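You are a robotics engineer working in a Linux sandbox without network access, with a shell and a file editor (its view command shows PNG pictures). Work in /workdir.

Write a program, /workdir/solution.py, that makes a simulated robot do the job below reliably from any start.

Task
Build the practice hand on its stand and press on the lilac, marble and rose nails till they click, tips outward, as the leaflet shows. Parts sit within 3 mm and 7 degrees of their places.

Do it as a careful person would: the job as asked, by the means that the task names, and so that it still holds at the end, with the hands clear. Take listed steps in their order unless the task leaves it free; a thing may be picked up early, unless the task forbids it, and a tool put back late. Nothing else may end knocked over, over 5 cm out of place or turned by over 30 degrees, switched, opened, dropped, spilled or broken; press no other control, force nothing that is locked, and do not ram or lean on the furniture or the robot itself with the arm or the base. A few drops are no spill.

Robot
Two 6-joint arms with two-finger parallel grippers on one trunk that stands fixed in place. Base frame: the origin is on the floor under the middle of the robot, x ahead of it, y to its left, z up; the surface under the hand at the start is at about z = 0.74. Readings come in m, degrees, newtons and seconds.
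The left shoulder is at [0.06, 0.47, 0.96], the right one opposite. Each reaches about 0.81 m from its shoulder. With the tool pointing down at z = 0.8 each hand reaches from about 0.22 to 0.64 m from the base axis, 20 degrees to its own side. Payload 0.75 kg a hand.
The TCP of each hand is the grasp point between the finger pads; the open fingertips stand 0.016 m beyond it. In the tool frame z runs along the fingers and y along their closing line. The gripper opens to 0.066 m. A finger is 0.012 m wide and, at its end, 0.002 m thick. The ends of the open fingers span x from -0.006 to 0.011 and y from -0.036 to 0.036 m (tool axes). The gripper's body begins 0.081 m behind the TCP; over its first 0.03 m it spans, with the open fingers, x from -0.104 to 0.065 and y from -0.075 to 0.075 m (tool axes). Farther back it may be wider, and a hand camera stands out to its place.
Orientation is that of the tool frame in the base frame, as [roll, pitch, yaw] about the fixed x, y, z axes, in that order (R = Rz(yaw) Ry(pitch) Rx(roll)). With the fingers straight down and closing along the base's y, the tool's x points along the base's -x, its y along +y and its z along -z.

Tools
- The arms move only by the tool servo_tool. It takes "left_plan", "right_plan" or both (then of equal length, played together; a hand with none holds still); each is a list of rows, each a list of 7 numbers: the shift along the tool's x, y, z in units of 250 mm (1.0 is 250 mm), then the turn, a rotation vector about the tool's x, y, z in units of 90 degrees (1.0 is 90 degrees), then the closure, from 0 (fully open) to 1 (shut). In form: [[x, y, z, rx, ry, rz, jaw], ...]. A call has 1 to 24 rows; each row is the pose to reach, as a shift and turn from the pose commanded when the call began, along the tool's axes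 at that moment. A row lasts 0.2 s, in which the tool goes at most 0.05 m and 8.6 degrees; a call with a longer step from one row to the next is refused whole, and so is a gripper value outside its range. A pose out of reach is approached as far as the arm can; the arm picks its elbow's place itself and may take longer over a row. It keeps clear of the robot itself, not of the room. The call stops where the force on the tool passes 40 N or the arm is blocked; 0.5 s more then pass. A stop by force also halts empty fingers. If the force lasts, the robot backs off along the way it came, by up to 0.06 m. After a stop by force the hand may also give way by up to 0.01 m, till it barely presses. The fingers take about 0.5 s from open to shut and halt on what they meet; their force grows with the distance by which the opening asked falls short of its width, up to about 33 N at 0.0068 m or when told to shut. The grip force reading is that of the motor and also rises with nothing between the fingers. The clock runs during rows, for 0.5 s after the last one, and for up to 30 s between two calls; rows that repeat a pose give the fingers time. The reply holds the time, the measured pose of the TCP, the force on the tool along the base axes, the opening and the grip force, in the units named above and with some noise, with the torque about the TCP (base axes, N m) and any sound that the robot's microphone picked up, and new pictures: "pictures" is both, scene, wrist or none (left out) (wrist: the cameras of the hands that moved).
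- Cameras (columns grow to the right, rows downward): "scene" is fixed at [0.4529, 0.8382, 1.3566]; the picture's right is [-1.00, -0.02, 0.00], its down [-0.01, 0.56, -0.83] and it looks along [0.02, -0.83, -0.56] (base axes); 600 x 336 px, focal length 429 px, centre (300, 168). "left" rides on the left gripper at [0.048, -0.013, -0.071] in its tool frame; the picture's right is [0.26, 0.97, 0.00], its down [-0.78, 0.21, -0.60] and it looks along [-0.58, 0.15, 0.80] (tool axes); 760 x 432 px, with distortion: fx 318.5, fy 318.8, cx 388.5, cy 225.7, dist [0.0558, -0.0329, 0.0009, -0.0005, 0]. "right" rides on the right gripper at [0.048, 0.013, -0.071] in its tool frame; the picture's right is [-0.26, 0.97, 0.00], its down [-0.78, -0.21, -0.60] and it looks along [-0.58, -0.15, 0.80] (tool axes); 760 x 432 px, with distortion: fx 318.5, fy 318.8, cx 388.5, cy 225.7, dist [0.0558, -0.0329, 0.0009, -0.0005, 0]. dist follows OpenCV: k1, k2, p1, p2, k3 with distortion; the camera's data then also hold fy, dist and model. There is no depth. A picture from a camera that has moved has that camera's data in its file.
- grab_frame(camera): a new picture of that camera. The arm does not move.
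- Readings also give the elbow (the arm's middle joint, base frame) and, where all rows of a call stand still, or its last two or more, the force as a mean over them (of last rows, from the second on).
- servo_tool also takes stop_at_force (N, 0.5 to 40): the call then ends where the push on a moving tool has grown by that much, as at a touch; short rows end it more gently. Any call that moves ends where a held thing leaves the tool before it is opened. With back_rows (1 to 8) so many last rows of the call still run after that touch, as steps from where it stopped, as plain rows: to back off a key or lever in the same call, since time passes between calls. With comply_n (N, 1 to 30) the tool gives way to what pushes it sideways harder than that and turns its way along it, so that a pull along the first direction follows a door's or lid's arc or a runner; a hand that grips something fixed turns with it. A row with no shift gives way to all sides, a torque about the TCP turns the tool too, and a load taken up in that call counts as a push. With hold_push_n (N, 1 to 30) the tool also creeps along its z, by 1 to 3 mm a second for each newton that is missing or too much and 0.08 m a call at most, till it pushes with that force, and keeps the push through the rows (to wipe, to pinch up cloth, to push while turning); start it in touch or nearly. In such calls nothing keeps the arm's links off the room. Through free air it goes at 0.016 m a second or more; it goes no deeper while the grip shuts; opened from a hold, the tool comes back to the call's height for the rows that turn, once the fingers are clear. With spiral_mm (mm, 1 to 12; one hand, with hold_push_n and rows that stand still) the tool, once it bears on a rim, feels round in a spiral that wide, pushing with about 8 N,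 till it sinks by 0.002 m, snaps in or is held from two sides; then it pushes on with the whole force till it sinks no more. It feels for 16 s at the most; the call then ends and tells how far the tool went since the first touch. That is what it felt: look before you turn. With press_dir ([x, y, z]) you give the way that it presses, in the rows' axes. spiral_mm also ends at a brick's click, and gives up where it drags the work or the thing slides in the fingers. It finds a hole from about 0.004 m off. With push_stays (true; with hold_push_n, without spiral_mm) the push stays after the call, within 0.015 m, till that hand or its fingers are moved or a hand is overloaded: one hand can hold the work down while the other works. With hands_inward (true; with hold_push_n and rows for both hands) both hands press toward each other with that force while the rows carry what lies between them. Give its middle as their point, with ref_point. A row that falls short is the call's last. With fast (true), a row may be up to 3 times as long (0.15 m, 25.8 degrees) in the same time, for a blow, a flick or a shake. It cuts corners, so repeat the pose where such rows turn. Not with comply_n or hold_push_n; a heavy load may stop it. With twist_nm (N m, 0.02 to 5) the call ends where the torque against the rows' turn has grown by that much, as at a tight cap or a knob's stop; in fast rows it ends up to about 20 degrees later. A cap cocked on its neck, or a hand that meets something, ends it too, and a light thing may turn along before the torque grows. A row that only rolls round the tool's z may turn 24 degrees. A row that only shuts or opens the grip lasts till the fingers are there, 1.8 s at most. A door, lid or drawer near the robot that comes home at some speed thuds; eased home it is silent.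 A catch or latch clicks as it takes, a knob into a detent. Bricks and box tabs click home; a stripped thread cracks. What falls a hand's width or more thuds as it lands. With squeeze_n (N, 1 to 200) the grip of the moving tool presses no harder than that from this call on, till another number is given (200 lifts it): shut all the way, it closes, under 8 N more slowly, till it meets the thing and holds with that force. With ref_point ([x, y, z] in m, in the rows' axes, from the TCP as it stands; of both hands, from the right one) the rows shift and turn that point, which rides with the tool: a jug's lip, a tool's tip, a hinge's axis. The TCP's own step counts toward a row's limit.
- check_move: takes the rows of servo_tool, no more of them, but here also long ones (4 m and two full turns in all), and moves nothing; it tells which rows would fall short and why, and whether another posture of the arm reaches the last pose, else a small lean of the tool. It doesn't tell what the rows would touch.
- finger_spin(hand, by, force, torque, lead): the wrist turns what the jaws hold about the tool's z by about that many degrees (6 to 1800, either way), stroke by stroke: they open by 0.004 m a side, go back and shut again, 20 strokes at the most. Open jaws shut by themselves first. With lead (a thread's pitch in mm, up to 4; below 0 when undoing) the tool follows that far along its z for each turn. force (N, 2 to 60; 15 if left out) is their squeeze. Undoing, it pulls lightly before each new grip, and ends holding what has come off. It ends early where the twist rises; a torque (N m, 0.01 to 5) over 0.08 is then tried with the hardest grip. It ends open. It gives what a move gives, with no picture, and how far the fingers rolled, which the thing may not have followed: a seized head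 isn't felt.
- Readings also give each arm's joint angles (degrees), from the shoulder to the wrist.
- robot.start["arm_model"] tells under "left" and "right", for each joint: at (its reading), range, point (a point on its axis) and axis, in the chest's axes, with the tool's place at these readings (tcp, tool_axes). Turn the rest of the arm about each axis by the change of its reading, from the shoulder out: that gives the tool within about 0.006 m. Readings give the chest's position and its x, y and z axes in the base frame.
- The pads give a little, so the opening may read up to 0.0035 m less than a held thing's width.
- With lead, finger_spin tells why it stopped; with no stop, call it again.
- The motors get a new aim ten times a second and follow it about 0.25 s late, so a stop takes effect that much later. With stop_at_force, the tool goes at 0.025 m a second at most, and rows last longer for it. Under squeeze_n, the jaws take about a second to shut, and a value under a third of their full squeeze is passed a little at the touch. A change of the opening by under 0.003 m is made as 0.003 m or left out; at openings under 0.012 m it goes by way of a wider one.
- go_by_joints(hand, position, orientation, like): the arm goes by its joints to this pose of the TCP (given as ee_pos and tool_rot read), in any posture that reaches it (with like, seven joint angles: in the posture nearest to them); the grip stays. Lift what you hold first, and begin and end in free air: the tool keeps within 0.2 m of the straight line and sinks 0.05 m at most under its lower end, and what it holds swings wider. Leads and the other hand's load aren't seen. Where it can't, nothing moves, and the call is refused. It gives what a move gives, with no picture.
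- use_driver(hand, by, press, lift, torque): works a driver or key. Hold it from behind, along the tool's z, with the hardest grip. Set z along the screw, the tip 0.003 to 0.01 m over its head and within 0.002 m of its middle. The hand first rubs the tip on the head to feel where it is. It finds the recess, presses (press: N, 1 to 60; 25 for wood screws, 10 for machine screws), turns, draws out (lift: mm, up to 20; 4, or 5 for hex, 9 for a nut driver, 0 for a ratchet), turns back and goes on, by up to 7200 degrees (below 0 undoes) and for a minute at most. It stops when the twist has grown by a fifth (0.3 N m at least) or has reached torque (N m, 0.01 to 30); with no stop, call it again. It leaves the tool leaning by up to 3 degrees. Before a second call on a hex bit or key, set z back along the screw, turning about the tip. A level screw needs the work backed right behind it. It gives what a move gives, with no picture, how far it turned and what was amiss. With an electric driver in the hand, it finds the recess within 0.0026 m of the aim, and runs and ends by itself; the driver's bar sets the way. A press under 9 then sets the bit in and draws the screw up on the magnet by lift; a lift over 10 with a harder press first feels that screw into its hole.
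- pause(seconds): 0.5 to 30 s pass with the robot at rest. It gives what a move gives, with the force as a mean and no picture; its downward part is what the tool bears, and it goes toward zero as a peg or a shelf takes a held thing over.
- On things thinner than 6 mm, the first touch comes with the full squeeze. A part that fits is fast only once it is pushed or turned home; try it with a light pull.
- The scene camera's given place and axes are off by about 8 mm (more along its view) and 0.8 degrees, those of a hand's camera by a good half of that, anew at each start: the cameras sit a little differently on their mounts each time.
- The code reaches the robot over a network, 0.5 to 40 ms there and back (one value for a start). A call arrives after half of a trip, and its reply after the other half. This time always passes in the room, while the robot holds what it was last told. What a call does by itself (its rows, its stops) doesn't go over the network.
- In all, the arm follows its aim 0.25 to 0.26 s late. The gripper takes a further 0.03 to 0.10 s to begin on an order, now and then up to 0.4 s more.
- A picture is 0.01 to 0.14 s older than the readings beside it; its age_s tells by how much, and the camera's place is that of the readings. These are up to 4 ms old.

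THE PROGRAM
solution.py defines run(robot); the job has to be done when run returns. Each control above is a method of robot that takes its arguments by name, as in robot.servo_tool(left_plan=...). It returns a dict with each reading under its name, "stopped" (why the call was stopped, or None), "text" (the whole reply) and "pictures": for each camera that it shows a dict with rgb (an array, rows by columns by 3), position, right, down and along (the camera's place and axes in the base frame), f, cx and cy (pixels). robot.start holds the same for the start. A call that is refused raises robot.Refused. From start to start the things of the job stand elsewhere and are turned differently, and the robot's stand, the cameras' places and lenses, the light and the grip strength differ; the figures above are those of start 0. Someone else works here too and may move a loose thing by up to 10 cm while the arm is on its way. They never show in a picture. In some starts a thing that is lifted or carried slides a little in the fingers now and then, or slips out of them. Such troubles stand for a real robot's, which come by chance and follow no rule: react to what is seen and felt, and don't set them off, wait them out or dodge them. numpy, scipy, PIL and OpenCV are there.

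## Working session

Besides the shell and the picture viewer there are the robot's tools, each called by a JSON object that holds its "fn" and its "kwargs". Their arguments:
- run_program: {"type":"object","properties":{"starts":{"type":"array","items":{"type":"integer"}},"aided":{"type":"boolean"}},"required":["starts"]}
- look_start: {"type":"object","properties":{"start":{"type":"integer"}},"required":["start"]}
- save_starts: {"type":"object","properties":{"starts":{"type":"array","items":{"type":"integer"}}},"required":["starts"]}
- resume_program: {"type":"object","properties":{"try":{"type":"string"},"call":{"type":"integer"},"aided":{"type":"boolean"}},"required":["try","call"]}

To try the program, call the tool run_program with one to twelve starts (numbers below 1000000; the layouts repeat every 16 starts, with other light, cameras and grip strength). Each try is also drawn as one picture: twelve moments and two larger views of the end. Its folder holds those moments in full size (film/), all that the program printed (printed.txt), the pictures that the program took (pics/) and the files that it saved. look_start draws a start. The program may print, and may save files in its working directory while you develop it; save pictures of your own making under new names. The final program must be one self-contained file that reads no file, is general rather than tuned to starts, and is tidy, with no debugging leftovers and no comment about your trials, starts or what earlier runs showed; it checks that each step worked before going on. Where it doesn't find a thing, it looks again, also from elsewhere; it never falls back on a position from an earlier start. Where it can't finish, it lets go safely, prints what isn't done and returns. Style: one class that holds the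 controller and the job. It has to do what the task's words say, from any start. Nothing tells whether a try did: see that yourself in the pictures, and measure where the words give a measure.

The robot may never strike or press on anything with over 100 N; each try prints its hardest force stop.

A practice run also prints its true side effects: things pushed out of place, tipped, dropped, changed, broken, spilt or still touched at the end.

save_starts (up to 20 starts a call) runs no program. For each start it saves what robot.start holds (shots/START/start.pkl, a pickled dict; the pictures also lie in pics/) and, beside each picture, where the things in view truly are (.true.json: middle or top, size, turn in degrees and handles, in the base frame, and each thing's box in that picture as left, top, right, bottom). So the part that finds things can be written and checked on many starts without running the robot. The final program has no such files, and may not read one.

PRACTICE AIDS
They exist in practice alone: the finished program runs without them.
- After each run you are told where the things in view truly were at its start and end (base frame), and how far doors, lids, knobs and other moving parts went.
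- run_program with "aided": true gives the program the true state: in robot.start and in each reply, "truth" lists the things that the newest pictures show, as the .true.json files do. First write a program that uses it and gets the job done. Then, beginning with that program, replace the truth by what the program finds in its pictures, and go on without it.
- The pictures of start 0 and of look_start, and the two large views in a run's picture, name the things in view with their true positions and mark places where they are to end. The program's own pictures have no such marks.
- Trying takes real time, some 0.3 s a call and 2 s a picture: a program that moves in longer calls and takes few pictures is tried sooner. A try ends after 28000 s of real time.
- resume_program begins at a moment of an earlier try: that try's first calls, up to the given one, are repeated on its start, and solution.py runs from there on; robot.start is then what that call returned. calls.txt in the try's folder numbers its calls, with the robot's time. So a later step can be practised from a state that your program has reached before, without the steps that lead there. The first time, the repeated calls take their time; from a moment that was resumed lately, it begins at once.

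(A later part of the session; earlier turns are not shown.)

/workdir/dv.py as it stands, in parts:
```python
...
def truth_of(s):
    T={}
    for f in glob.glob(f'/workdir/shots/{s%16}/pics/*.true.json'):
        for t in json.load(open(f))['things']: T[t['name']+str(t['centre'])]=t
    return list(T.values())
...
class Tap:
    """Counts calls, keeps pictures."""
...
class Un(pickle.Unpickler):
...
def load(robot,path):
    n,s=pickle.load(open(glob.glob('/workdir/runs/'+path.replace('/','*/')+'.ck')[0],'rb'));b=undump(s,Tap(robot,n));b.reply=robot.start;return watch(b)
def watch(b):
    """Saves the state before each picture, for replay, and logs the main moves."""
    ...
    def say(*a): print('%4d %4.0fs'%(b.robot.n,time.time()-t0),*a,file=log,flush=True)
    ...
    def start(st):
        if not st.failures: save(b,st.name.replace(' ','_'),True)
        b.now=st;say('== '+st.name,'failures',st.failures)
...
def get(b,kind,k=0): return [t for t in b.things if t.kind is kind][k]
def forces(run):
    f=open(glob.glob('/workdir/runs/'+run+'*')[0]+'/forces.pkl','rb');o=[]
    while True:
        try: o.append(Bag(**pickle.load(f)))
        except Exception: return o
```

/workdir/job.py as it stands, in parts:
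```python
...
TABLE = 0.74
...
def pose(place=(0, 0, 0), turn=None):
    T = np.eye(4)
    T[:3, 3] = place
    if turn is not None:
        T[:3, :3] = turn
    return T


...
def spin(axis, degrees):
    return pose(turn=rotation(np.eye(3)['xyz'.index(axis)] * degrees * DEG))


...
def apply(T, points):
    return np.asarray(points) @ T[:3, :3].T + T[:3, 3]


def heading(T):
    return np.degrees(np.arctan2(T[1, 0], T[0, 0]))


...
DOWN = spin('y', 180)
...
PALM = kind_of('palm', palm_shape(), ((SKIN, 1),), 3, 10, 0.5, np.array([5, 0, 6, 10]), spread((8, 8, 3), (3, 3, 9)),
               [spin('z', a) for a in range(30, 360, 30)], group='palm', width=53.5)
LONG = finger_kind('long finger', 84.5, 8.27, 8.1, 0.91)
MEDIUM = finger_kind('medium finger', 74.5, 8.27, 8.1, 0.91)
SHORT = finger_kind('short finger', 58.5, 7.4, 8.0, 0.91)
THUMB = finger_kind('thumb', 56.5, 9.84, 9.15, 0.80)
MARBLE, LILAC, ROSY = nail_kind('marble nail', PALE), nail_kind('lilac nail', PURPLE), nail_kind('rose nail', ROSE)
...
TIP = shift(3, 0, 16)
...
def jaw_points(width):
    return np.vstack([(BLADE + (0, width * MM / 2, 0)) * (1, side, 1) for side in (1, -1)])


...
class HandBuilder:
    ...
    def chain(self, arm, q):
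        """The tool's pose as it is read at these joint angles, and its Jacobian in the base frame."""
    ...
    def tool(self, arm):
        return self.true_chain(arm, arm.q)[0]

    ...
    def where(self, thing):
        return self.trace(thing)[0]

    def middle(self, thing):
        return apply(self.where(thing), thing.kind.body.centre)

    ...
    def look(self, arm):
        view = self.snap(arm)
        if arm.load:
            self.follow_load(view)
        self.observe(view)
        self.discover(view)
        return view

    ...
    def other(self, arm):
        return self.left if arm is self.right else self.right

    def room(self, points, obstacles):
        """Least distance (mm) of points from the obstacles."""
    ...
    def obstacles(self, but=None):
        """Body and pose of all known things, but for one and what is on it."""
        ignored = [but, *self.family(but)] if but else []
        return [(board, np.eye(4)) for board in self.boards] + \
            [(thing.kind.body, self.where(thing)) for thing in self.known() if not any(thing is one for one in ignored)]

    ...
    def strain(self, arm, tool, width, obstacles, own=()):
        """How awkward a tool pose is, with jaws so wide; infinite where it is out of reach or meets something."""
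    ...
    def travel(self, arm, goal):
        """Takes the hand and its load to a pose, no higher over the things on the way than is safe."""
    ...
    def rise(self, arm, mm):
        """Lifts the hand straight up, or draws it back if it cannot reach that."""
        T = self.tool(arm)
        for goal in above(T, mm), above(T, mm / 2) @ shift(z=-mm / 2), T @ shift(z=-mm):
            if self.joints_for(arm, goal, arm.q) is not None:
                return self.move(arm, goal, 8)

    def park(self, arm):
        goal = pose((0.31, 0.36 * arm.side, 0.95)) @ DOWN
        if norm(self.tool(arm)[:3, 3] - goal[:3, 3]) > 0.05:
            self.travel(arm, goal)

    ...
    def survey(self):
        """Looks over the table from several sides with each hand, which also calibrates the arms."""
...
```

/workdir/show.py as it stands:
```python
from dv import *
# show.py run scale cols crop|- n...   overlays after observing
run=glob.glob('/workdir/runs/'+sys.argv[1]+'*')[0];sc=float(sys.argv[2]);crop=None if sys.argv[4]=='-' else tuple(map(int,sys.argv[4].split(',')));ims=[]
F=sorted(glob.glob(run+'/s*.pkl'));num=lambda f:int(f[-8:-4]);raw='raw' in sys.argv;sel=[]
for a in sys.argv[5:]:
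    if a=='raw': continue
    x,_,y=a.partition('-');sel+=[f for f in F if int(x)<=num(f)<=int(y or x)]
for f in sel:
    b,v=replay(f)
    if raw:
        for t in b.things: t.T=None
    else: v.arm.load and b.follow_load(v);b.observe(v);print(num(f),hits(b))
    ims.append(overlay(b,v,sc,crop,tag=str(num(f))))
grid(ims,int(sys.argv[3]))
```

{"fn": "run_program", "kwargs": {"starts": [15]}}

```text
start 15: the program ran to its end; ended at 1142 s after 575 calls; force stops 6, the hardest at 53 N; side effects: none; picture: runs/032_start15/film.png
truly, at the start (base frame, m): hand stand middle [0.479, 0.081, 0.759], turned -93.0 degrees; purple cradle bar middle [0.37, 0.303, 0.756], turned -90.0 degrees; practice palm middle [0.482, 0.302, 0.758], turned -90.0 degrees; long practice finger middle [0.482, -0.09, 0.754], turned -90.0 degrees; practice thumb middle [0.496, -0.13, 0.755], turned -90.0 degrees; medium practice finger middle [0.487, -0.17, 0.754], turned -90.0 degrees; short practice finger middle [0.588, -0.223, 0.748], turned -57.0 degrees; medium practice finger middle [0.487, -0.25, 0.754], turned -90.0 degrees; marble nail middle [0.372, -0.09, 0.76], turned -90.0 degrees; lilac nail middle [0.372, -0.13, 0.76], turned -90.0 degrees; rose nail middle [0.372, -0.17, 0.76], turned -90.0 degrees; marble nail middle [0.372, -0.21, 0.76], turned -90.0 degrees; lilac nail middle [0.372, -0.25, 0.76], turned -90.0 degrees; finger board middle [0.445, -0.17, 0.749], turned -90.0 degrees; palm board middle [0.448, 0.303, 0.743], turned -90.0 degrees; leaflet middle [0.752, 0.121, 0.873], turned -82.0 degrees
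truly, at the end (base frame, m): hand stand middle [0.501, 0.064, 0.759], turned -99.0 degrees; purple cradle bar middle [0.437, 0.084, 0.76], turned -99.0 degrees; practice palm middle [0.528, 0.063, 0.776], turned -99.0 degrees; long practice finger middle [0.43, 0.071, 0.775], turned -94.0 degrees; practice thumb middle [0.496, -0.13, 0.755], turned -90.0 degrees; medium practice finger middle [0.44, 0.097, 0.775], turned -105.0 degrees; short practice finger middle [0.458, 0.119, 0.775], turned -120.0 degrees; medium practice finger middle [0.438, 0.043, 0.775], turned -80.0 degrees; marble nail middle [0.372, -0.09, 0.76], turned -90.0 degrees; lilac nail middle [0.372, -0.13, 0.76], turned -90.0 degrees; rose nail middle [0.372, -0.17, 0.76], turned -90.0 degrees; marble nail middle [0.372, -0.21, 0.76], turned -90.0 degrees; lilac nail middle [0.372, -0.25, 0.76], turned -90.0 degrees; palm board middle [0.447, 0.308, 0.743], turned -91.0 degrees; finger board middle [0.445, -0.17, 0.749], turned -90.0 degrees
index finger: the medium finger is not where it was
ring finger: the medium finger is not where it was
ring finger: the medium finger is not where it was
ring finger: the medium finger is not where it was
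little finger: the left hand was stopped
little finger: the left hand was stopped
little finger: the left hand was stopped
little finger: the left hand was stopped
little finger: the left hand was stopped
little finger: the left hand was stopped
little finger: the little finger did not go in
little finger: the little finger does not sit in its place
little finger: the little finger does not sit in its place
little finger: the little finger does not sit in its place
the little finger could not be put in place
Not done: little finger, thumb, middle nail, ring nail, index nail, little nail, thumb nail
```

```bash
cd /workdir; ls runs | tail -4; cut -c1-200 runs/032_start15/log.txt | head -150
```

```text
028_start15
029_start15
030_start15
032_start15
  29   72s edge 0.266 stand 1,1,-0|-0|t0/0  cradle -0,2,0|-1|t5/0  palm 2,1,-1|-0|t0/0  long f 0,1,0|-0|t0/0  medium 0,0,0|-0|t0/0  medium -0,0,-0|-0|t0/0  short  1,-1,-0|0|t0/0  thumb 0,0,0|-0|t0/0  
  29   72s shift [0. 0. 0.]
  29   72s == cradle bar failures 0
  29   74s grasp cradle bar left cost 0 lean 5 at [367.5 304.4 745.8] 
  31   79s   look l stan:0.87/1.0 crad:0.57/1.0 palm:0.80/0.8 
  33   82s   look l stan:0.87/0.1 crad:0.60/0.8 palm:0.79/0.4 
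  44   93s   width 23.099999999999998 [ 1.2 -0.1  0.2 -0.  -0.2 -0. ]
  44   93s present
  46   97s   look l palm:0.80/0.3 crad:0.70/0.7 
  48  103s   look l stan:0.83/0.4 long:0.73/0.4 marb:0.86/0.5 lila:0.86/0.6 crad:0.82/0.7  | off [ 0.4 -1.9 28.7 -0.4 -0.3 -0.3]
  50  108s   look l stan:0.82/0.3 long:0.74/0.3 crad:0.81/0.7  | off [-0.1  0.5 13.   0.2 -0.6 -0.5]
  60  124s   aligned  | off [-0.2  0.4 10.3  0.1 -0.5  0.2]
  62  128s   aligned  | off [-0.3 -0.3  5.3 -0.1 -0.  -0.2]
  64  132s   look l stan:0.81/0.3 crad:0.80/0.7  | off [-0.1  0.2  0.3  0.3 -0.1 -0.1]
  66  137s   press l 5 sunk -0.1 [-2.4  2.2  5.9]  | off [-0.1  0.3  0.1 -0.1  0.1 -0.1]
  67  140s   press l 10 sunk 0.3 [ 3.  -0.7 16.1]  | off [-0.1  0.1 -0.3 -0.   0.   0. ]
  69  143s   look l stan:0.81/0.3 crad:0.82/0.7  | off [-0.1  0.3 -0.1  0.1 -0.3  0.2]
  69  143s let_go
  73  147s   look l stan:0.86/0.6 crad:0.85/0.9 long:0.68/0.9 marb:0.82/1.0 lila:0.83/0.6  | off [ 0.2  0.3  0.3  0.7 -0.2  0.4]
  73  147s == DONE cradle bar [ 0.2  0.3  0.3  0.7 -0.2  0.4]
  73  147s == palm failures 0
  73  147s grasp palm left cost 3 lean 24 at [484.7 307.4 745.1] 
  75  152s   look l stan:0.83/0.5 palm:0.88/1.0 
  77  155s   look l palm:0.86/0.8 
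  83  162s   width 55.0 [-0.1 -0.2  0.5 -0.4 -0.1 -0. ]
  83  162s present
  85  166s   look l palm:0.88/0.2 
  87  173s   look l stan:0.81/0.4 long:0.52/0.3 medi:0.60/0.2 thum:0.62/0.5 palm:0.71/0.2  | off [ 1.8 -0.6 37.1  0.2 -0.3 -0.1]
  89  177s   look l stan:0.78/0.4 long:0.60/0.2 thum:0.71/0.2 palm:0.66/0.2  | off [-1.5  0.8 16.8  0.2  0.1 -0.3]
  90  179s   aligned  | off [ 0.2  0.1 17.  -0.1 -0.6  0.7]
  91  181s   aligned  | off [ 0.4  0.1 12.8  0.3  0.1 -0.3]
  93  186s   look l stan:0.77/0.4 long:0.75/0.2 palm:0.71/0.2  | off [ 0.2 -0.5  9.8 -3.6  0.   0.1]
  95  191s   look l stan:0.77/0.4 long:0.81/0.1 palm:0.64/0.2  | off [-0.  -0.6  0.2 -1.2 -0.  -0.2]
  95  191s let_go
  98  196s   look l stan:0.79/0.3 crad:0.69/0.1 palm:0.78/0.8 long:0.62/0.2 thum:0.68/0.4  | off [-0.2 -0.5 -0.7 -0.9 -0.2 -0.5]
  98  196s == DONE palm [-0.2 -0.5 -0.7 -0.9 -0.2 -0.5]
  98  196s == middle finger failures 0
  98  200s grasp long finger right cost 9 lean 8 at [517.1 -91.1 754.1] relay
 103  212s   look r palm:0.82/0.1 long:0.87/1.0 medi:0.83/0.7 medi:0.82/0.6 shor:0.71/0.5 thum:0.82/1.1 
 105  216s   look r long:0.85/0.7 medi:0.75/0.7 medi:0.41/0.2 thum:0.76/0.9 
 116  226s   width 15.4 [ 0.  -0.  -0.1 -0.2  0.  -0. ]
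 116  226s put_down [344.6 -13.5 744.8]
 121  237s let_go
 126  244s   look r stan:0.76/0.4 crad:0.84/0.9 palm:0.71/0.8 long:0.83/1.1 medi:0.59/0.2 medi:0.81/0.3 marb:0.84/0.6 marb:0.87/0.7 lila:0.85/1.0 rose:0.85/1.0 
 126  249s grasp long finger left cost 0 lean 8 at [371.3 -28.8 747.8] 
 131  262s   look l stan:0.83/0.6 crad:0.84/0.7 palm:0.81/0.1 long:0.82/1.0 medi:0.70/1.1 medi:0.72/0.3 shor:0.69/1.1 thum:0.65/1.1 marb:0.83/1.0 
 133  266s   look l stan:0.86/0.3 crad:0.86/0.4 palm:0.82/0.1 long:0.81/0.9 medi:0.67/0.9 shor:0.76/1.1 thum:0.68/1.1 marb:0.81/0.4 
 145  277s   width 15.4 [-0.  -0.5 -0.4 -0.  -0.  -0. ]
 145  277s present
 147  281s   look l crad:0.84/0.4 palm:0.85/0.1 long:0.69/0.8 
 149  287s   look l stan:0.82/0.3 crad:0.76/0.5 palm:0.81/0.2 long:0.79/0.7  | off [ -1.2 -24.2  17.    0.2  -0.    0. ]
 151  291s   look l stan:0.84/0.2 crad:0.71/0.5 palm:0.80/0.2 long:0.78/0.8  | off [  1.6 -19.6   3.2   0.   -0.2   0.2]
 152  293s   aligned  | off [ -0.1 -18.8   0.2   0.2   0.5  -0. ]
 156  301s   aligned  | off [  0.5 -12.4   0.1  -0.4  -0.2  -0.1]
 158  306s   look l stan:0.86/0.2 crad:0.73/0.6 palm:0.81/0.2 long:0.79/0.6  | off [ -0.  -10.5   0.8  -0.3  -0.    0.1]
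 160  312s   look l stan:0.81/0.3 crad:0.64/0.7 palm:0.82/0.2 long:0.77/0.6  | off [ 0.2  0.1  0.  -0.8 -0.1  0.1]
 160  312s let_go
 164  317s   look l stan:0.83/0.5 crad:0.72/0.9 palm:0.69/0.9 long:0.77/0.6  | off [ 0.  -0.9  0.7  0.3 -0.4  0.1]
 164  317s == DONE middle finger [ 0.  -0.9  0.7  0.3 -0.4  0.1]
 164  317s == index finger failures 0
 164  321s grasp medium finger right cost 4 lean 32 at [ 516.8 -171.7  754.2] 
 167  331s   look r medi:0.00/1.1 medi:0.77/0.7 shor:0.71/1.1 thum:0.85/1.1 
 167  331s   !! in grasp the medium finger is not where it was
 167  331s recover
 168  333s review
 171  340s   look l stan:0.87/0.7 crad:0.68/0.9 palm:0.72/0.8 long:0.74/0.8 shor:0.59/1.0 thum:0.72/0.5 
 171  340s == index finger failures 1
 171  342s grasp medium finger right cost 4 lean 32 at [ 516.2 -252.   754.2] 
 174  352s   look r medi:0.81/0.9 medi:0.85/1.1 shor:0.54/1.1 thum:0.73/0.6 
 176  357s   look r medi:0.85/0.3 medi:0.83/0.8 shor:0.59/1.1 thum:0.59/0.2 
 183  363s   width 15.4 [ 0.  -0.3 -0.1  0.  -0.  -0. ]
 183  363s present
 185  367s   look r medi:0.82/0.4 thum:0.64/0.2 medi:0.78/0.8 
 188  376s   look r stan:0.85/0.3 crad:0.76/0.6 palm:0.66/0.2 long:0.83/0.6 shor:0.81/0.4 thum:0.73/0.9 medi:0.75/0.7  | off [ -2.2 -25.   22.8   0.1   0.7   0. ]
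 190  380s   look r stan:0.85/0.2 crad:0.75/0.3 palm:0.68/0.3 long:0.81/0.5 thum:0.61/0.5 medi:0.73/0.7  | off [  0.4 -19.1   0.6   0.2   0.3  -0.1]
 191  382s   aligned  | off [  0.1 -19.1  -0.3   0.2   0.2   0.4]
 195  392s   aligned  | off [  0.2 -14.7   0.7  -0.6  -0.    0.1]
 197  398s   look r stan:0.88/0.2 crad:0.73/0.5 palm:0.65/0.2 long:0.74/0.5 thum:0.57/0.5 medi:0.73/0.6  | off [-0.4 -6.7 -1.  -0.3  0.1  0.5]
 199  405s   look r stan:0.88/0.2 crad:0.72/0.5 palm:0.63/0.2 long:0.73/0.4 thum:0.59/0.4 medi:0.73/0.6  | off [ 0.2 -0.4 -1.4 -0.6  0.3 -0.3]
 199  405s let_go
 203  410s   look r stan:0.87/0.3 crad:0.70/0.5 palm:0.72/0.6 long:0.78/0.3 medi:0.76/0.4 shor:0.82/0.5 thum:0.66/0.6  | off [ 0.4 -0.9 -0.8 -0.4  0.6 -0.5]
 203  410s == DONE index finger [ 0.4 -0.9 -0.8 -0.4  0.6 -0.5]
 203  410s == ring finger failures 0
 203  413s grasp medium finger right cost 9 lean 0 at [ 508.5 -201.5  754.1] relay
 205  419s   look r medi:0.86/1.0 shor:0.64/1.1 thum:0.77/0.3 
 207  422s   look r medi:0.83/0.9 shor:0.66/1.1 thum:0.72/0.5 
 215  430s   width 15.4 [-0.  -0.2 -0.2 -0.   0.   0. ]
 215  430s put_down [310.  -10.  744.1]
 222  445s let_go
 227  453s   look r stan:0.77/0.4 crad:0.77/0.8 palm:0.68/0.6 long:0.83/0.6 medi:0.80/0.7 medi:0.72/1.1 marb:0.84/0.9 lila:0.87/0.8 rose:0.86/1.0 
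 227  456s grasp medium finger left cost 0 lean 3 at [308.9 -39.2 750.7] 
 232  467s   look l stan:0.88/0.2 crad:0.64/0.2 long:0.70/0.5 medi:0.69/0.7 medi:0.52/1.0 marb:0.85/1.0 marb:0.87/1.0 lila:0.84/1.0 lila:0.85/1.0 rose:0.86/1.0 
 232  468s   !! in grasp the medium finger is not where it was
 232  468s recover
 233  469s review
 235  474s   look l stan:0.87/0.7 crad:0.60/0.8 palm:0.75/0.7 long:0.77/0.8 medi:0.76/0.8 medi:0.81/1.0 shor:0.64/1.0 thum:0.74/0.6 
 235  474s == ring finger failures 1
 235  477s grasp medium finger left cost 0 lean 0 at [311.  -40.1 748.4] 
 237  483s   look l stan:0.89/0.2 crad:0.61/0.2 long:0.77/0.5 medi:0.72/0.7 medi:0.57/1.0 marb:0.84/1.0 marb:0.86/1.0 lila:0.84/1.0 lila:0.85/1.0 rose:0.82/1.0 
 237  484s   !! in grasp the medium finger is not where it was
 237  484s recover
 238  485s review
 240  489s   look l stan:0.87/0.7 crad:0.59/0.7 palm:0.74/0.7 long:0.69/0.8 medi:0.78/0.8 medi:0.74/1.1 shor:0.63/1.0 thum:0.70/0.5 
 240  489s == ring finger failures 2
 240  498s grasp medium finger right cost 17 lean 15 at [311.1 -42.1 745. ] relay
 244  510s   look r stan:0.88/0.1 crad:0.57/0.0 medi:0.72/0.0 medi:0.70/1.0 marb:0.86/1.0 marb:0.86/1.0 lila:0.80/1.0 lila:0.85/1.0 rose:0.85/1.0 
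 244  511s   !! in grasp the medium finger is not where it was
 244  511s recover
 245  512s review
 249  521s   look l stan:0.87/0.7 crad:0.63/0.7 palm:0.76/0.7 long:0.76/0.8 medi:0.75/0.8 medi:0.82/1.1 shor:0.63/1.0 thum:0.71/0.5 
 249  521s == ring finger failures 3
 249  524s grasp medium finger left cost 1 lean 10 at [310.6 -40.9 746.4] 
 251  529s   look l stan:0.88/0.2 crad:0.63/0.1 long:0.73/0.4 medi:0.73/0.7 medi:0.53/1.0 marb:0.84/1.0 marb:0.86/1.0 lila:0.77/1.0 lila:0.87/1.0 rose:0.87/1.0 
 253  533s   look l stan:0.87/0.1 crad:0.54/0.0 medi:0.67/0.1 medi:0.55/1.0 marb:0.77/1.0 marb:0.81/1.0 lila:0.72/1.0 lila:0.82/1.0 rose:0.79/1.0 
 265  543s   width 15.4 [-0.   0.5 -0.5  0.3 -0.  -0. ]
 265  543s present
 267  547s   look l stan:0.87/0.1 crad:0.52/0.0 medi:0.70/0.1 marb:0.82/0.8 lila:0.73/1.0 medi:0.70/0.8 
 269  554s   look l stan:0.86/0.2 crad:0.67/0.4 palm:0.81/0.3 long:0.66/0.5 medi:0.73/0.6 medi:0.77/0.7  | off [  0.2 -25.3  14.6  -0.1   0.   -0.1]
 271  558s   look l stan:0.84/0.2 crad:0.65/0.4 palm:0.76/0.3 long:0.63/0.5 medi:0.60/0.5 medi:0.76/0.7  | off [  0.4 -21.1   3.   -0.   -0.1  -0.1]
 281  575s   aligned  | off [ -0.3 -18.8  -0.2  -0.6  -1.2  -0.6]
 285  586s   aligned  | off [ -0.3 -14.9  -0.6  -0.6   0.1  -0.2]
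 287  592s   look l stan:0.82/0.3 crad:0.64/0.4 palm:0.79/0.2 long:0.61/0.6 medi:0.61/0.6 medi:0.67/0.6  | off [ 0.3 -7.9  0.   0.8 -0.1  0.2]
 289  599s   look l stan:0.83/0.3 crad:0.67/0.4 palm:0.80/0.2 long:0.73/0.5 medi:0.63/0.7 medi:0.75/0.5  | off [ 0.6 -0.2  0.4 -0.4 -0.3  0.1]
 289  599s let_go
 293  604s   look l stan:0.86/0.5 crad:0.73/0.7 palm:0.75/0.7 long:0.74/0.6 medi:0.77/0.8 medi:0.79/0.7  | off [ 0.4 -0.3 -0.3 -1.3 -1.   0.2]
 293  604s == DONE ring finger [ 0.4 -0.3 -0.3 -1.3 -1.   0.2]
 293  604s == little finger failures 0
 293  605s grasp short finger right cost 10 lean 17 at [ 606.6 -215.1  747.8] relay
 296  613s   look r shor:0.72/1.0 thum:0.79/0.4 
 298  616s   look r shor:0.64/1.1 thum:0.52/0.0 
 306  623s   width 13.6 [-0.1  0.  -0.3  0.4  0.1  0. ]
 306  623s put_down [316.   12.  745.4]
 311  637s let_go
 316  644s   look r stan:0.75/0.7 crad:0.70/0.6 palm:0.67/0.6 long:0.73/0.7 medi:0.81/0.7 medi:0.77/0.7 shor:0.82/1.1 marb:0.87/0.7 lila:0.86/1.0 rose:0.86/1.0 
 316  647s grasp short finger left cost 0 lean 1 at [346.3  12.  749.8] 
 321  657s   look l stan:0.77/0.2 crad:0.50/0.4 palm:0.63/0.4 long:0.77/0.6 medi:0.63/0.3 medi:0.76/0.7 shor:0.76/1.1 lila:0.84/0.3 
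 323  661s   look l crad:0.58/0.4 palm:0.20/0.1 long:0.75/0.4 medi:0.72/0.6 shor:0.71/1.1 
 337  674s   width 13.6 [-0.   0.   0.3  0.   0.  -0. ]
 337  674s present
 339  678s   look l crad:0.71/0.2 medi:0.69/0.3 shor:0.65/0.7 
 341  684s   look l stan:0.82/0.2 crad:0.54/0.3 palm:0.81/0.3 long:0.70/0.6 medi:0.80/0.5 medi:0.57/0.5 shor:0.66/0.7  | off [ -2.5 -24.   19.   -1.5   0.2   0.4]
 343  690s   look l stan:0.65/0.2 crad:0.63/0.3 palm:0.80/0.4 long:0.66/0.6 medi:0.76/0.4 medi:0.63/0.4 shor:0.62/0.7  | off [  2.7 -21.7   4.7  -1.3  -0.   -0.1]
 353  722s   aligned  | off [ -1.7 -18.1   1.   -0.7  -0.8   0. ]
 354  725s    >> stopped in row 5 (left hand): the force on the tool passed its limit at 40 N (the readings are from after the stop); the commanded pose is now the measured one
 354  725s   !! in slide_in the left hand was stopped
 354  725s recover
 355  728s review
 357  733s   look l stan:0.86/0.6 crad:0.70/0.6 palm:0.85/0.3 long:0.74/0.7 medi:0.75/0.5 medi:0.79/0.6 marb:0.86/0.8 shor:0.57/0.4 
 357  733s == little finger failures 1
 357  733s present
```

View /workdir/runs/032_start15/film.png

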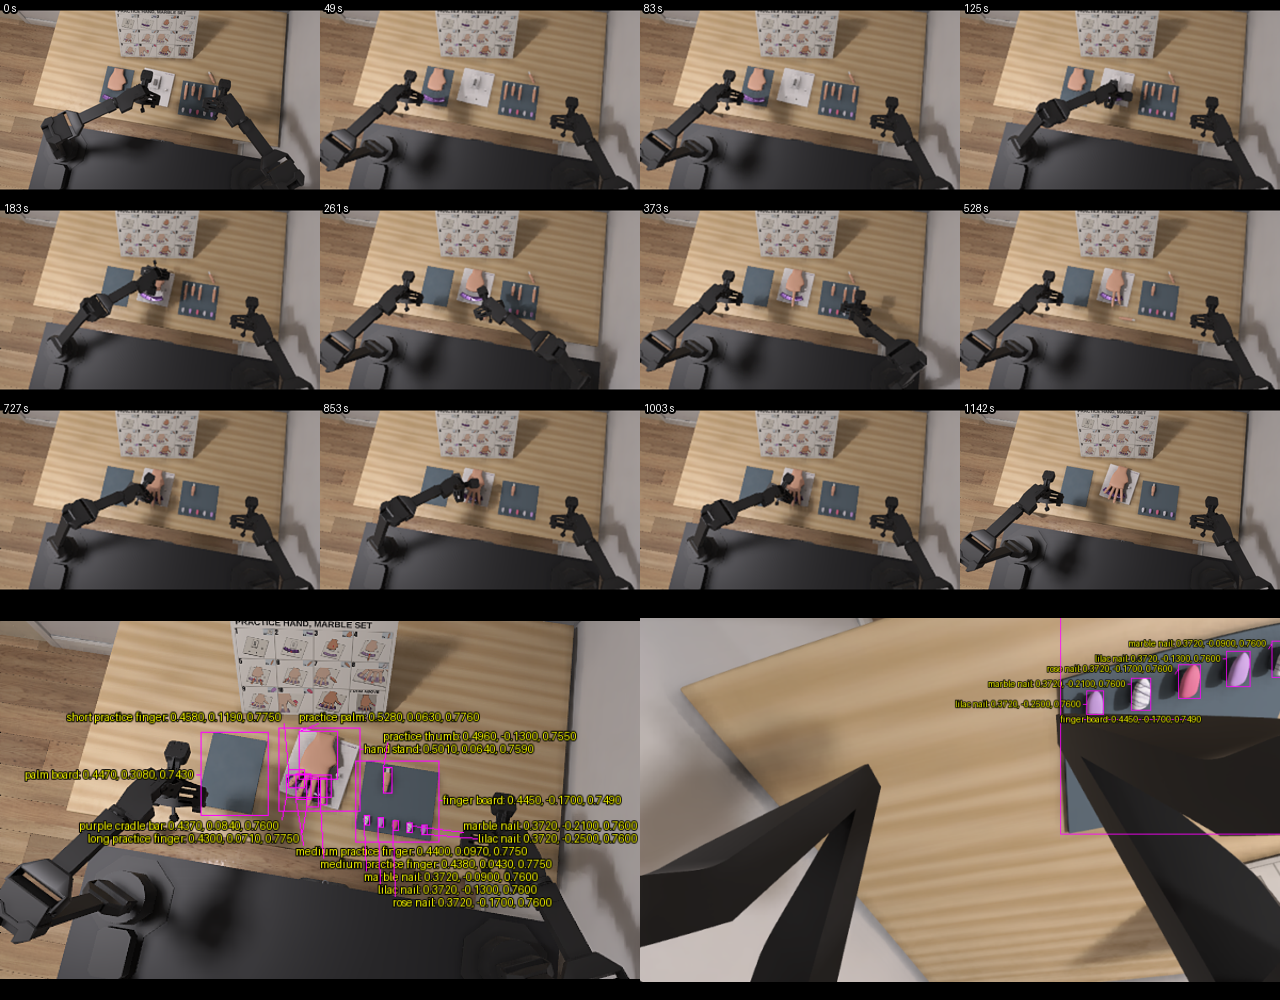

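```bash
cd /workdir; tail -n +151 runs/032_start15/log.txt | grep -E "off|==|!!" | sed -E 's/look (.) .*(shor:[0-9./]+).*\|/look \1 \2 |/' | cut -c1-110 | tail -52; cat > an36.py <<'E'
from dv import *
F=forces(sys.argv[1]);a,z=map(int,sys.argv[2:4]);b=HandBuilder(Bag(start=pickle.load(open('shots/15/start.pkl','rb'))))
for c in F:
    if a<=c.n<=z:
        arm=getattr(b,c.arm);T0=b.chain(arm,c.q0)[0];T=b.chain(arm,c.q)[0];A0=b.chain(arm,c.a0)[0];A=b.chain(arm,c.aims[-1])[0]
        print(c.n,c.arm[0],'/'.join(c.who[-4:-1])[-26:].ljust(26),'cmd',(A[:3,3]-A0[:3,3])*1e3,'got',(T[:3,3]-T0[:3,3])*1e3,'F',np.array(c.f),'tip z %.1f'%((c.tool@TIP)[2,3]*1e3),'STOP' if c.stopped else '')
E
python3 an36.py 032 340 356
```

```text
 363  748s   look l shor:0.60/0.7 | off [  1.9 -21.6   7.4   2.3  -0.4   0.3]
 366  757s   !! in align the left hand was stopped
 369  765s == little finger failures 2
 373  774s   look l shor:0.65/0.7 | off [  0.4 -23.8  17.7  -0.    0.5   0.1]
 375  780s   look l shor:0.60/0.7 | off [ -0.3 -21.4   6.3  -0.6  -0.1   0. ]
 377  788s   !! in align the left hand was stopped
 393  825s == little finger failures 3
 411  857s   look l shor:0.65/0.7 | off [ -0.2 -25.6  17.8  -3.5  -0.   -0.2]
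 413  862s   look l shor:0.55/0.7 | off [  0.9 -20.5   3.7   1.    0.    0.1]
 419  881s   !! in align the left hand was stopped
 422  888s == little finger failures 4
 426  897s   look l shor:0.66/0.6 | off [  2.3 -23.2  17.2  -0.1   0.3  -0.2]
 428  902s   look l shor:0.62/0.7 | off [ -0.2 -21.8   5.2  -0.7  -0.    0.5]
 430  909s   !! in align the left hand was stopped
 433  916s == little finger failures 5
 437  925s   look l shor:0.68/0.6 | off [ -1.  -25.7  17.8   0.2   0.4   0.1]
 439  931s   look l shor:0.59/0.6 | off [  1.4 -21.1   7.3   2.6  -0.2   0.5]
 442  941s   !! in align the left hand was stopped
 458  978s == little finger failures 6
 475 1009s   look l shor:0.64/0.7 | off [  0.3 -25.8  18.3  -1.8  -0.3  -0.2]
 477 1013s   look l shor:0.65/0.7 | off [  0.7 -20.5   4.1  -0.5  -0.2  -0.1]
 487 1044s   aligned  | off [  0.7 -16.6   2.6   0.2   0.1  -0. ]
 491 1058s   aligned  | off [  0.7 -14.8   1.2  -0.3  -0.3   0.1]
 493 1065s   look l shor:0.54/0.6 | off [  1.1 -13.2   2.1  -5.8   0.2   0.2]
 494 1069s   !! in slide_in the little finger did not go in
 499 1081s == little finger failures 7
 514 1106s   look l shor:0.76/0.5 | off [ 0.5 -1.1  2.3 -6.6  0.3  0.6]
 516 1112s   look l shor:0.75/0.5 | off [ 0.5 -1.7  2.  -6.3  0.4  0.4]
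 518 1119s   look l shor:0.72/0.5 | off [ 0.4 -2.   2.7 -4.8  0.4  0.5]
 522 1127s   look l shor:0.74/0.8 | off [ 0.3 -2.3  1.4 -8.4  0.7  0.3]
 524 1131s   look l shor:0.81/0.8 | off [ 0.6 -2.1  1.5 -8.7  0.6  0.8]
 524 1131s   !! in install the little finger does not sit in its place
 526 1133s   look l shor:0.80/0.8 | off [ 0.6 -2.2  1.8 -9.1  1.1  0.9]
 526 1133s == little finger failures 8
 528 1138s   look l shor:0.82/0.8 | off [ 0.7 -2.6  2.  -9.9  0.9  0.9]
 530 1141s   look l shor:0.77/0.7 | off [  0.7  -2.5   1.8 -10.7   1.    1. ]
 538 1154s   look l shor:0.77/0.5 | off [  0.5  -4.1   0.4 -10.7   0.3   0.9]
 540 1162s   look l shor:0.79/0.5 | off [ 0.9 -5.6  1.2 -9.7 -0.3  0.9]
 542 1170s   look l shor:0.74/0.5 | off [  0.7  -8.6  -5.1 -15.5   0.1   1.5]
 546 1177s   look l shor:0.74/0.8 | off [  0.1  -8.5  -3.5 -14.9  -0.8   1.6]
 548 1180s   look l shor:0.65/0.9 | off [  0.1  -8.   -3.2 -14.9  -0.9   1.5]
 548 1180s   !! in install the little finger does not sit in its place
 550 1182s   look l shor:0.64/0.9 | off [  0.1  -8.   -3.  -15.   -0.8   1.4]
 550 1182s == little finger failures 9
 552 1187s   look l shor:0.74/0.9 | off [  0.2  -4.9  -3.3 -14.9  -0.5   1.7]
 554 1190s   look l shor:0.72/0.8 | off [  0.1  -4.6  -2.4 -14.7  -1.2   1.6]
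 564 1206s   look l shor:0.69/0.4 | off [ 1.4 -4.3  3.4 -3.8 -0.2  1.1]
 566 1213s   look l shor:0.60/0.5 | off [ 1.5 -4.6  5.1 -1.5 -0.6  0.9]
 568 1221s   look l shor:0.68/0.4 | off [ 1.5 -3.7  3.5 -1.9 -0.1  0.5]
 572 1228s   look l shor:0.68/0.7 | off [ 0.6 -4.2  2.7 -5.1 -0.5  0.5]
 574 1231s   look l shor:0.70/0.8 | off [ 0.8 -4.3  2.2 -6.3 -0.4  0.4]
 574 1231s   !! in install the little finger does not sit in its place
340 l slide_in/present/travel    cmd [ 87.9 136.2  24.8] got [ 89.  136.6  28.3] F [ 0.5 -0.3 -1.8] tip z 788.6 
341 l present/watch/look         cmd [0. 0. 0.] got [-0.  -0.1  0. ] F [ 2.6 -2.5 -1.3] tip z 788.6 
342 l slide_in/present/move      cmd [  2.   -3.4 -17.8] got [  0.7  -5.3 -15.6] F [-2.4  2.2  4.5] tip z 773.0 
343 l present/watch/look         cmd [0. 0. 0.] got [-0.  -0.1  0.1] F [-2.4  2.4  0.8] tip z 773.1 
344 l slide_in/align/settle      cmd [ 4.   0.7 -4.8] got [ 0.1 -0.8 -0.5] F [-8.2  5.3 18.1] tip z 772.5 
345 l slide_in/align/settle      cmd [ 4.1  1.9 -4.4] got [ 0.3 -0.4 -0.5] F [-13.6   8.4  21. ] tip z 772.1 
346 l slide_in/align/settle      cmd [ 3.7  2.4 -4. ] got [ 1.9 -0.4 -2.5] F [-15.8   7.4  20.7] tip z 769.6 
347 l slide_in/align/settle      cmd [ 1.8  2.8 -1.7] got [ 0.2  0.  -0.3] F [-16.7   4.3  21.7] tip z 769.3 
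348 l slide_in/align/settle      cmd [ 0.9  3.6 -0.3] got [ 0.2  0.3 -0. ] F [-16.7   1.9  18.3] tip z 769.2 
349 l slide_in/align/settle      cmd [ 0.4  3.  -0.2] got [0.2 0.2 0.2] F [-18.6   2.6  12.4] tip z 769.5 
350 l slide_in/align/settle      cmd [ 1.2  2.1 -1.7] got [ 0.8  0.8 -0.6] F [-16.4   0.5  16.1] tip z 768.9 
351 l slide_in/align/settle      cmd [-0.6  1.8 -0.2] got [0.8 2.1 0.4] F [-16.4   1.6  11.3] tip z 769.3 
352 l slide_in/align/settle      cmd [-0.3 -0.3 -0.1] got [ 0.3  0.5 -0.2] F [-17.8   3.5  12.7] tip z 769.1 
353 l slide_in/align/settle      cmd [-0.8 -0.9 -0. ] got [0.1 0.3 0. ] F [-17.5   4.1  14.6] tip z 769.1 
354 l install/slide_in/move      cmd [ 3.9 -3.7 -1.1] got [ 1.9 -1.  -2.3] F [-1.1  0.7  7.2] tip z 766.8 STOP
355 l recover/rise/move          cmd [-0.1 -0.1 30. ] got [-0.3 -0.2 26.2] F [ 0.4 -0.3 -2. ] tip z 793.0 
356 l review/inspect/travel      cmd [ -1.3 -40.5  93.5] got [ -0.9 -38.9  92. ] F [-0.3  0.1 -0.3] tip z 884.8 
```

```bash
cd /workdir; python3 show.py 032 1.6 3 180,60,500,400 341 343 359-363 232 237 251
```

```text
341 stan:0.82/0.2 crad:0.54/0.3 palm:0.81/0.3 long:0.70/0.6 medi:0.80/0.5 medi:0.57/0.5 shor:0.66/0.7
343 stan:0.65/0.2 crad:0.63/0.3 palm:0.80/0.4 long:0.66/0.6 medi:0.76/0.4 medi:0.63/0.4 shor:0.62/0.7
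359 stan:0.84/0.6 crad:0.65/0.6 palm:0.85/0.3 long:0.73/0.8 medi:0.74/0.6 medi:0.76/0.7 marb:0.86/1.0 shor:0.64/0.4
361 stan:0.64/0.2 crad:0.63/0.3 palm:0.85/0.4 long:0.64/0.7 medi:0.78/0.5 medi:0.54/0.5 shor:0.66/0.6
363 stan:0.79/0.1 crad:0.71/0.2 palm:0.80/0.4 long:0.62/0.6 medi:0.74/0.4 medi:0.67/0.4 shor:0.60/0.7
232 stan:0.88/0.2 crad:0.64/0.2 long:0.70/0.5 medi:0.69/0.7 medi:0.52/1.0 marb:0.85/1.0 marb:0.87/1.0 lila:0.84/1.0 lila:0.85/1.0 rose:0.86/1.0
237 stan:0.89/0.2 crad:0.61/0.2 long:0.77/0.5 medi:0.72/0.7 medi:0.57/1.0 marb:0.84/1.0 marb:0.86/1.0 lila:0.84/1.0 lila:0.85/1.0 rose:0.82/1.0
251 stan:0.88/0.2 crad:0.63/0.1 long:0.73/0.4 medi:0.73/0.7 medi:0.53/1.0 marb:0.84/1.0 marb:0.86/1.0 lila:0.77/1.0 lila:0.87/1.0 rose:0.87/1.0
```

View /workdir/v/a.png

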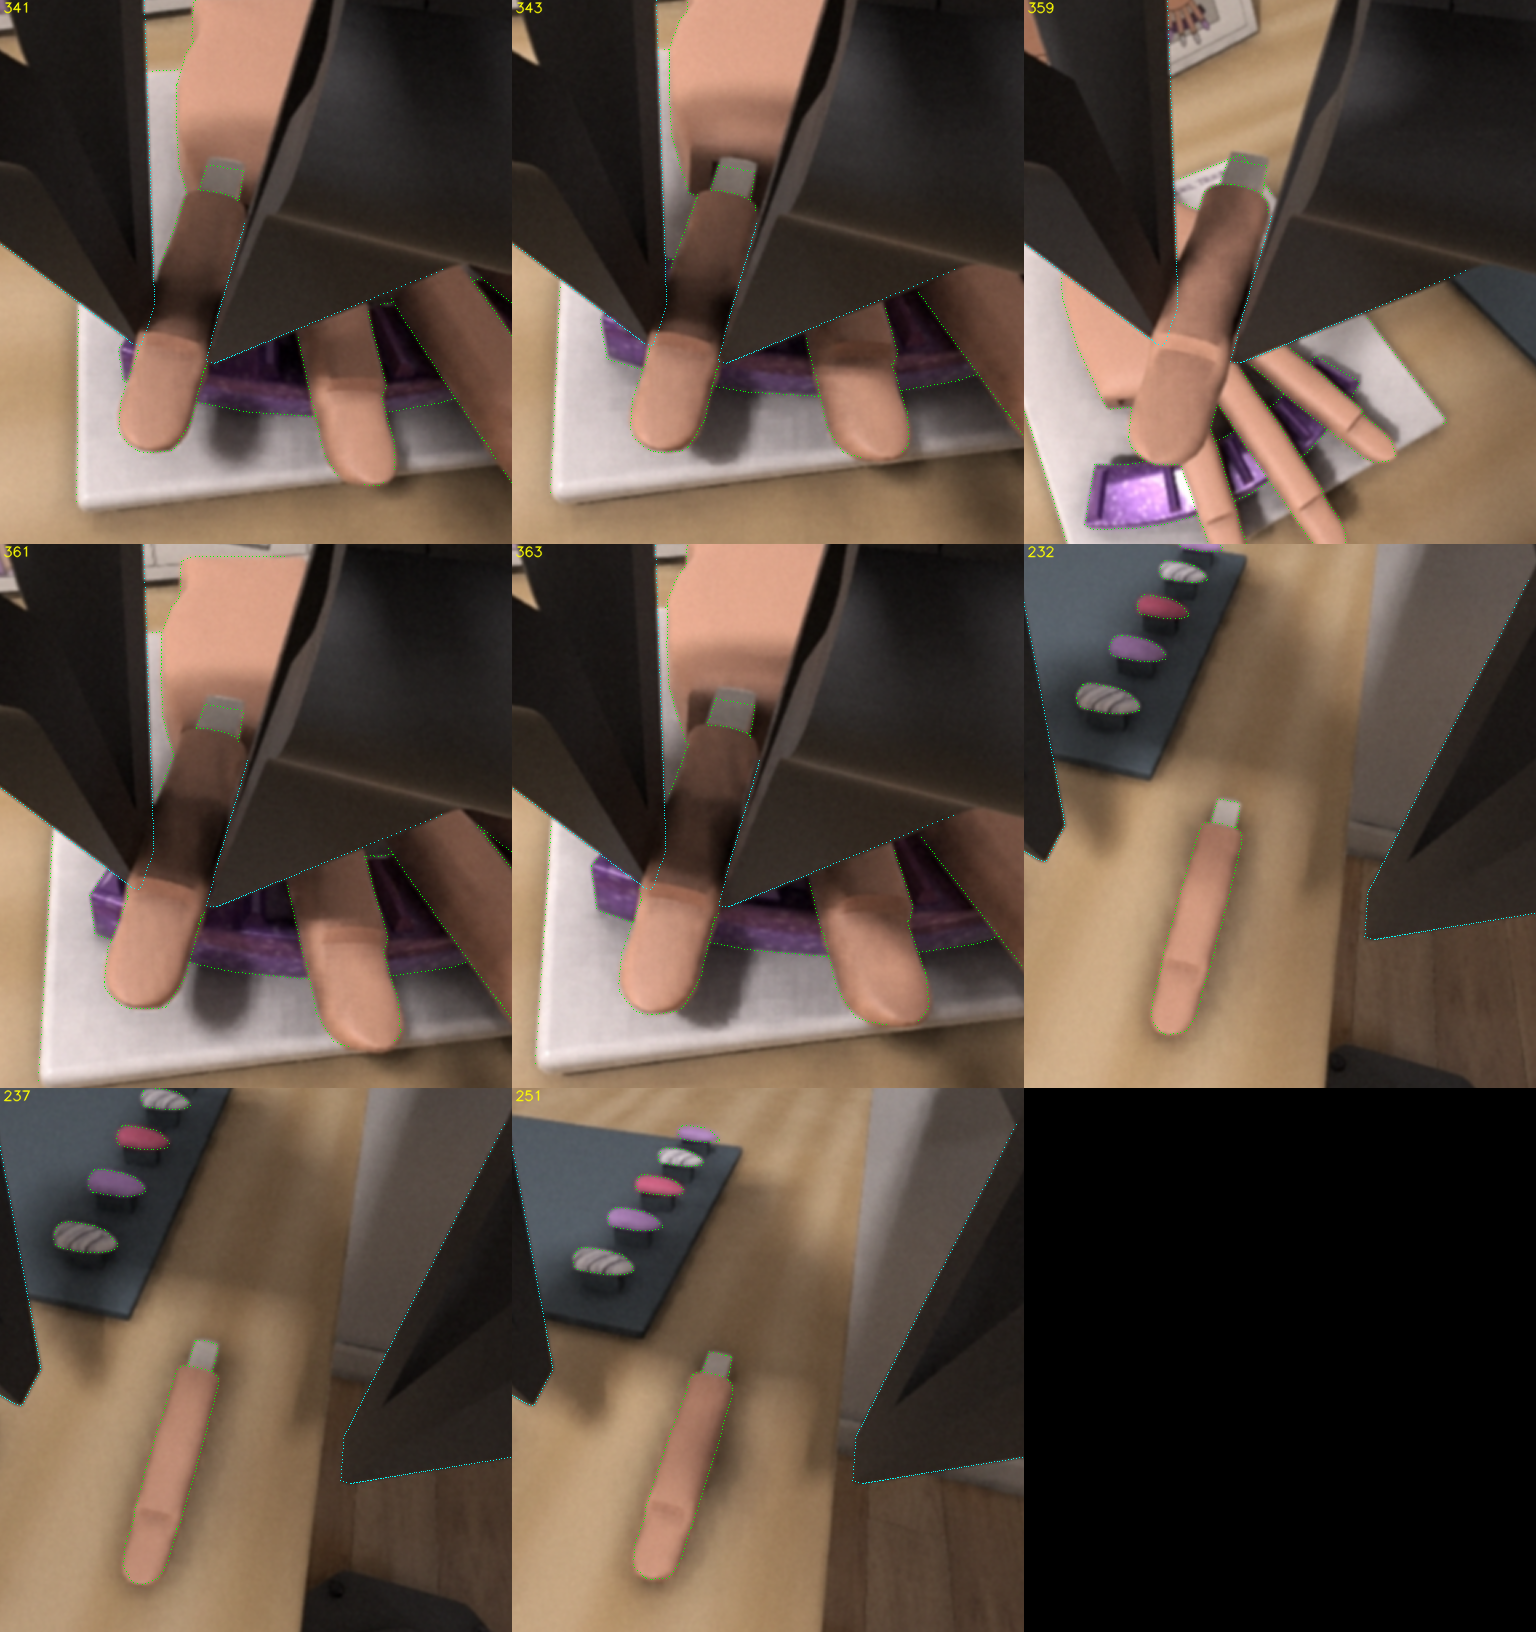

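```bash
cd /workdir; cat > solution.py <<'E'
import sys; sys.path.insert(0,'/workdir')
from dv import *
def views(b,thing,target,dist,combos):
    for yaw,tilt in combos:
        best=None
        for arm in b.arms:
            turn=spin('z',heading(b.where(thing))+yaw)@spin('y',-tilt)@DOWN
            for d in (dist,dist+.02,dist+.045):
                sight=np.array([-.5,.12*arm.side,.86]) if tilt>0 else np.array([-.42,.1*arm.side,.9])
                T=pose(target-turn[:3,:3]@(sight/norm(sight)*d+arm.mount[:3,3]),turn[:3,:3])
                if b.room(apply(T,jaw_points(66)),b.obstacles())<9 or apply(T,jaw_points(66))[:,2].min()<TABLE+.022: continue
                c=b.strain(arm,T,66,b.obstacles())+(d-dist)*100+3*(arm.side*target[1]<0)
                if c<12 and (best is None or c<best[0]): best=c,arm,T
        if best:
            _,arm,T=best;b.park(b.other(arm));b.rise(arm,30);b.travel(arm,T);b.say('view',thing.kind.name,yaw,tilt);b.look(arm)
def run(robot):
    b=watch(HandBuilder(Tap(robot)));b.survey()
    try:
        for kind in (LONG,MEDIUM,SHORT,THUMB):
            t=get(b,kind);views(b,t,b.middle(t),.125,[(0,-25),(90,-25),(0,35),(45,20),(90,25),(135,20),(180,35),(225,20),(270,25),(315,20)])
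        t=get(b,ROSY);views(b,t,b.middle(t),.115,[(0,-25),(0,35),(90,25),(180,35),(270,25),(45,15),(135,15)])
        t=get(b,PALM)
        views(b,t,apply(b.where(t),(0,-.06,.012)),.125,[(y,30) for y in (60,90,120)]+[(90,5)])
        views(b,t,apply(b.where(t),(.047,-.018,.012)),.125,[(y,30) for y in (120,145,170)])
        views(b,t,b.middle(t),.17,[(y,t_) for y,t_ in ((0,-25),(90,-25),(0,25),(180,25),(270,25),(225,10),(315,10))])
    except Setback as e: print(e)
    for a in b.arms: b.park(a)
E
python3 - <<'E'
from dv import *
for t in truth_of(6): print(t['name'],t['centre'],t['size'],t['yaw'],t['tilt'],t['foot_top_z'])
E
```

```text
hand stand [0.487, 0.004, 0.759] [0.18, 0.2, 0.038] -88.0 0 [0.74, 0.778]
purple cradle bar [0.325, 0.189, 0.755] [0.136, 0.038, 0.02] 63.0 6 [0.739, 0.77]
practice palm [0.485, 0.228, 0.758] [0.098, 0.132, 0.025] 16.0 0 [0.746, 0.771]
long practice finger [0.482, -0.14, 0.754] [0.017, 0.101, 0.016] -90.0 0 [0.746, 0.762]
practice thumb [0.496, -0.18, 0.755] [0.02, 0.073, 0.018] -90.0 0 [0.746, 0.764]
medium practice finger [0.487, -0.22, 0.754] [0.017, 0.091, 0.016] -90.0 0 [0.746, 0.762]
short practice finger [0.495, -0.26, 0.754] [0.015, 0.075, 0.016] -90.0 0 [0.746, 0.762]
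medium practice finger [0.457, -0.32, 0.754] [0.017, 0.091, 0.016] -88.0 0 [0.746, 0.762]
marble nail [0.372, -0.14, 0.76] [0.015, 0.027, 0.005] -90.0 0 [0.758, 0.763]
lilac nail [0.372, -0.18, 0.76] [0.015, 0.027, 0.005] -90.0 0 [0.758, 0.763]
rose nail [0.372, -0.22, 0.76] [0.015, 0.027, 0.005] -90.0 0 [0.758, 0.763]
marble nail [0.372, -0.26, 0.76] [0.015, 0.027, 0.005] -90.0 0 [0.758, 0.763]
lilac nail [0.372, -0.3, 0.76] [0.015, 0.027, 0.005] -90.0 0 [0.758, 0.763]
finger board [0.445, -0.22, 0.749] [0.21, 0.2, 0.018] -90.0 0 [0.74, 0.758]
palm board [0.449, 0.218, 0.743] [0.16, 0.22, 0.006] -90.0 0 [0.74, 0.746]
```

{"fn": "run_program", "kwargs": {"starts": [6]}}

```text
start 6: the program ran to its end; ended at 427 s after 164 calls; force stops 0; side effects: none; picture: runs/033_start6/film.png
truly, at the start (base frame, m): hand stand middle [0.487, 0.004, 0.759], turned -88.0 degrees; purple cradle bar middle [0.325, 0.189, 0.755], turned 63.0 degrees; practice palm middle [0.485, 0.228, 0.758], turned 16.0 degrees; long practice finger middle [0.482, -0.14, 0.754], turned -90.0 degrees; practice thumb middle [0.496, -0.18, 0.755], turned -90.0 degrees; medium practice finger middle [0.487, -0.22, 0.754], turned -90.0 degrees; short practice finger middle [0.495, -0.26, 0.754], turned -90.0 degrees; medium practice finger middle [0.457, -0.32, 0.754], turned -88.0 degrees; marble nail middle [0.372, -0.14, 0.76], turned -90.0 degrees; lilac nail middle [0.372, -0.18, 0.76], turned -90.0 degrees; rose nail middle [0.372, -0.22, 0.76], turned -90.0 degrees; marble nail middle [0.372, -0.26, 0.76], turned -90.0 degrees; lilac nail middle [0.372, -0.3, 0.76], turned -90.0 degrees; finger board middle [0.445, -0.22, 0.749], turned -90.0 degrees; palm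 board middle [0.449, 0.218, 0.743], turned -90.0 degrees
truly, at the end (base frame, m): hand stand middle [0.487, 0.004, 0.759], turned -88.0 degrees; purple cradle bar middle [0.325, 0.189, 0.755], turned 63.0 degrees; practice palm middle [0.485, 0.228, 0.758], turned 16.0 degrees; long practice finger middle [0.482, -0.14, 0.754], turned -90.0 degrees; practice thumb middle [0.496, -0.18, 0.755], turned -90.0 degrees; medium practice finger middle [0.487, -0.22, 0.754], turned -90.0 degrees; short practice finger middle [0.495, -0.26, 0.754], turned -90.0 degrees; medium practice finger middle [0.457, -0.32, 0.754], turned -88.0 degrees; marble nail middle [0.372, -0.14, 0.76], turned -90.0 degrees; lilac nail middle [0.372, -0.18, 0.76], turned -90.0 degrees; rose nail middle [0.372, -0.22, 0.76], turned -90.0 degrees; marble nail middle [0.372, -0.26, 0.76], turned -90.0 degrees; lilac nail middle [0.372, -0.3, 0.76], turned -90.0 degrees; finger board middle [0.445, -0.22, 0.749], turned -90.0 degrees; palm board middle [0.449, 0.218, 0.743], turned -90.0 degrees
```

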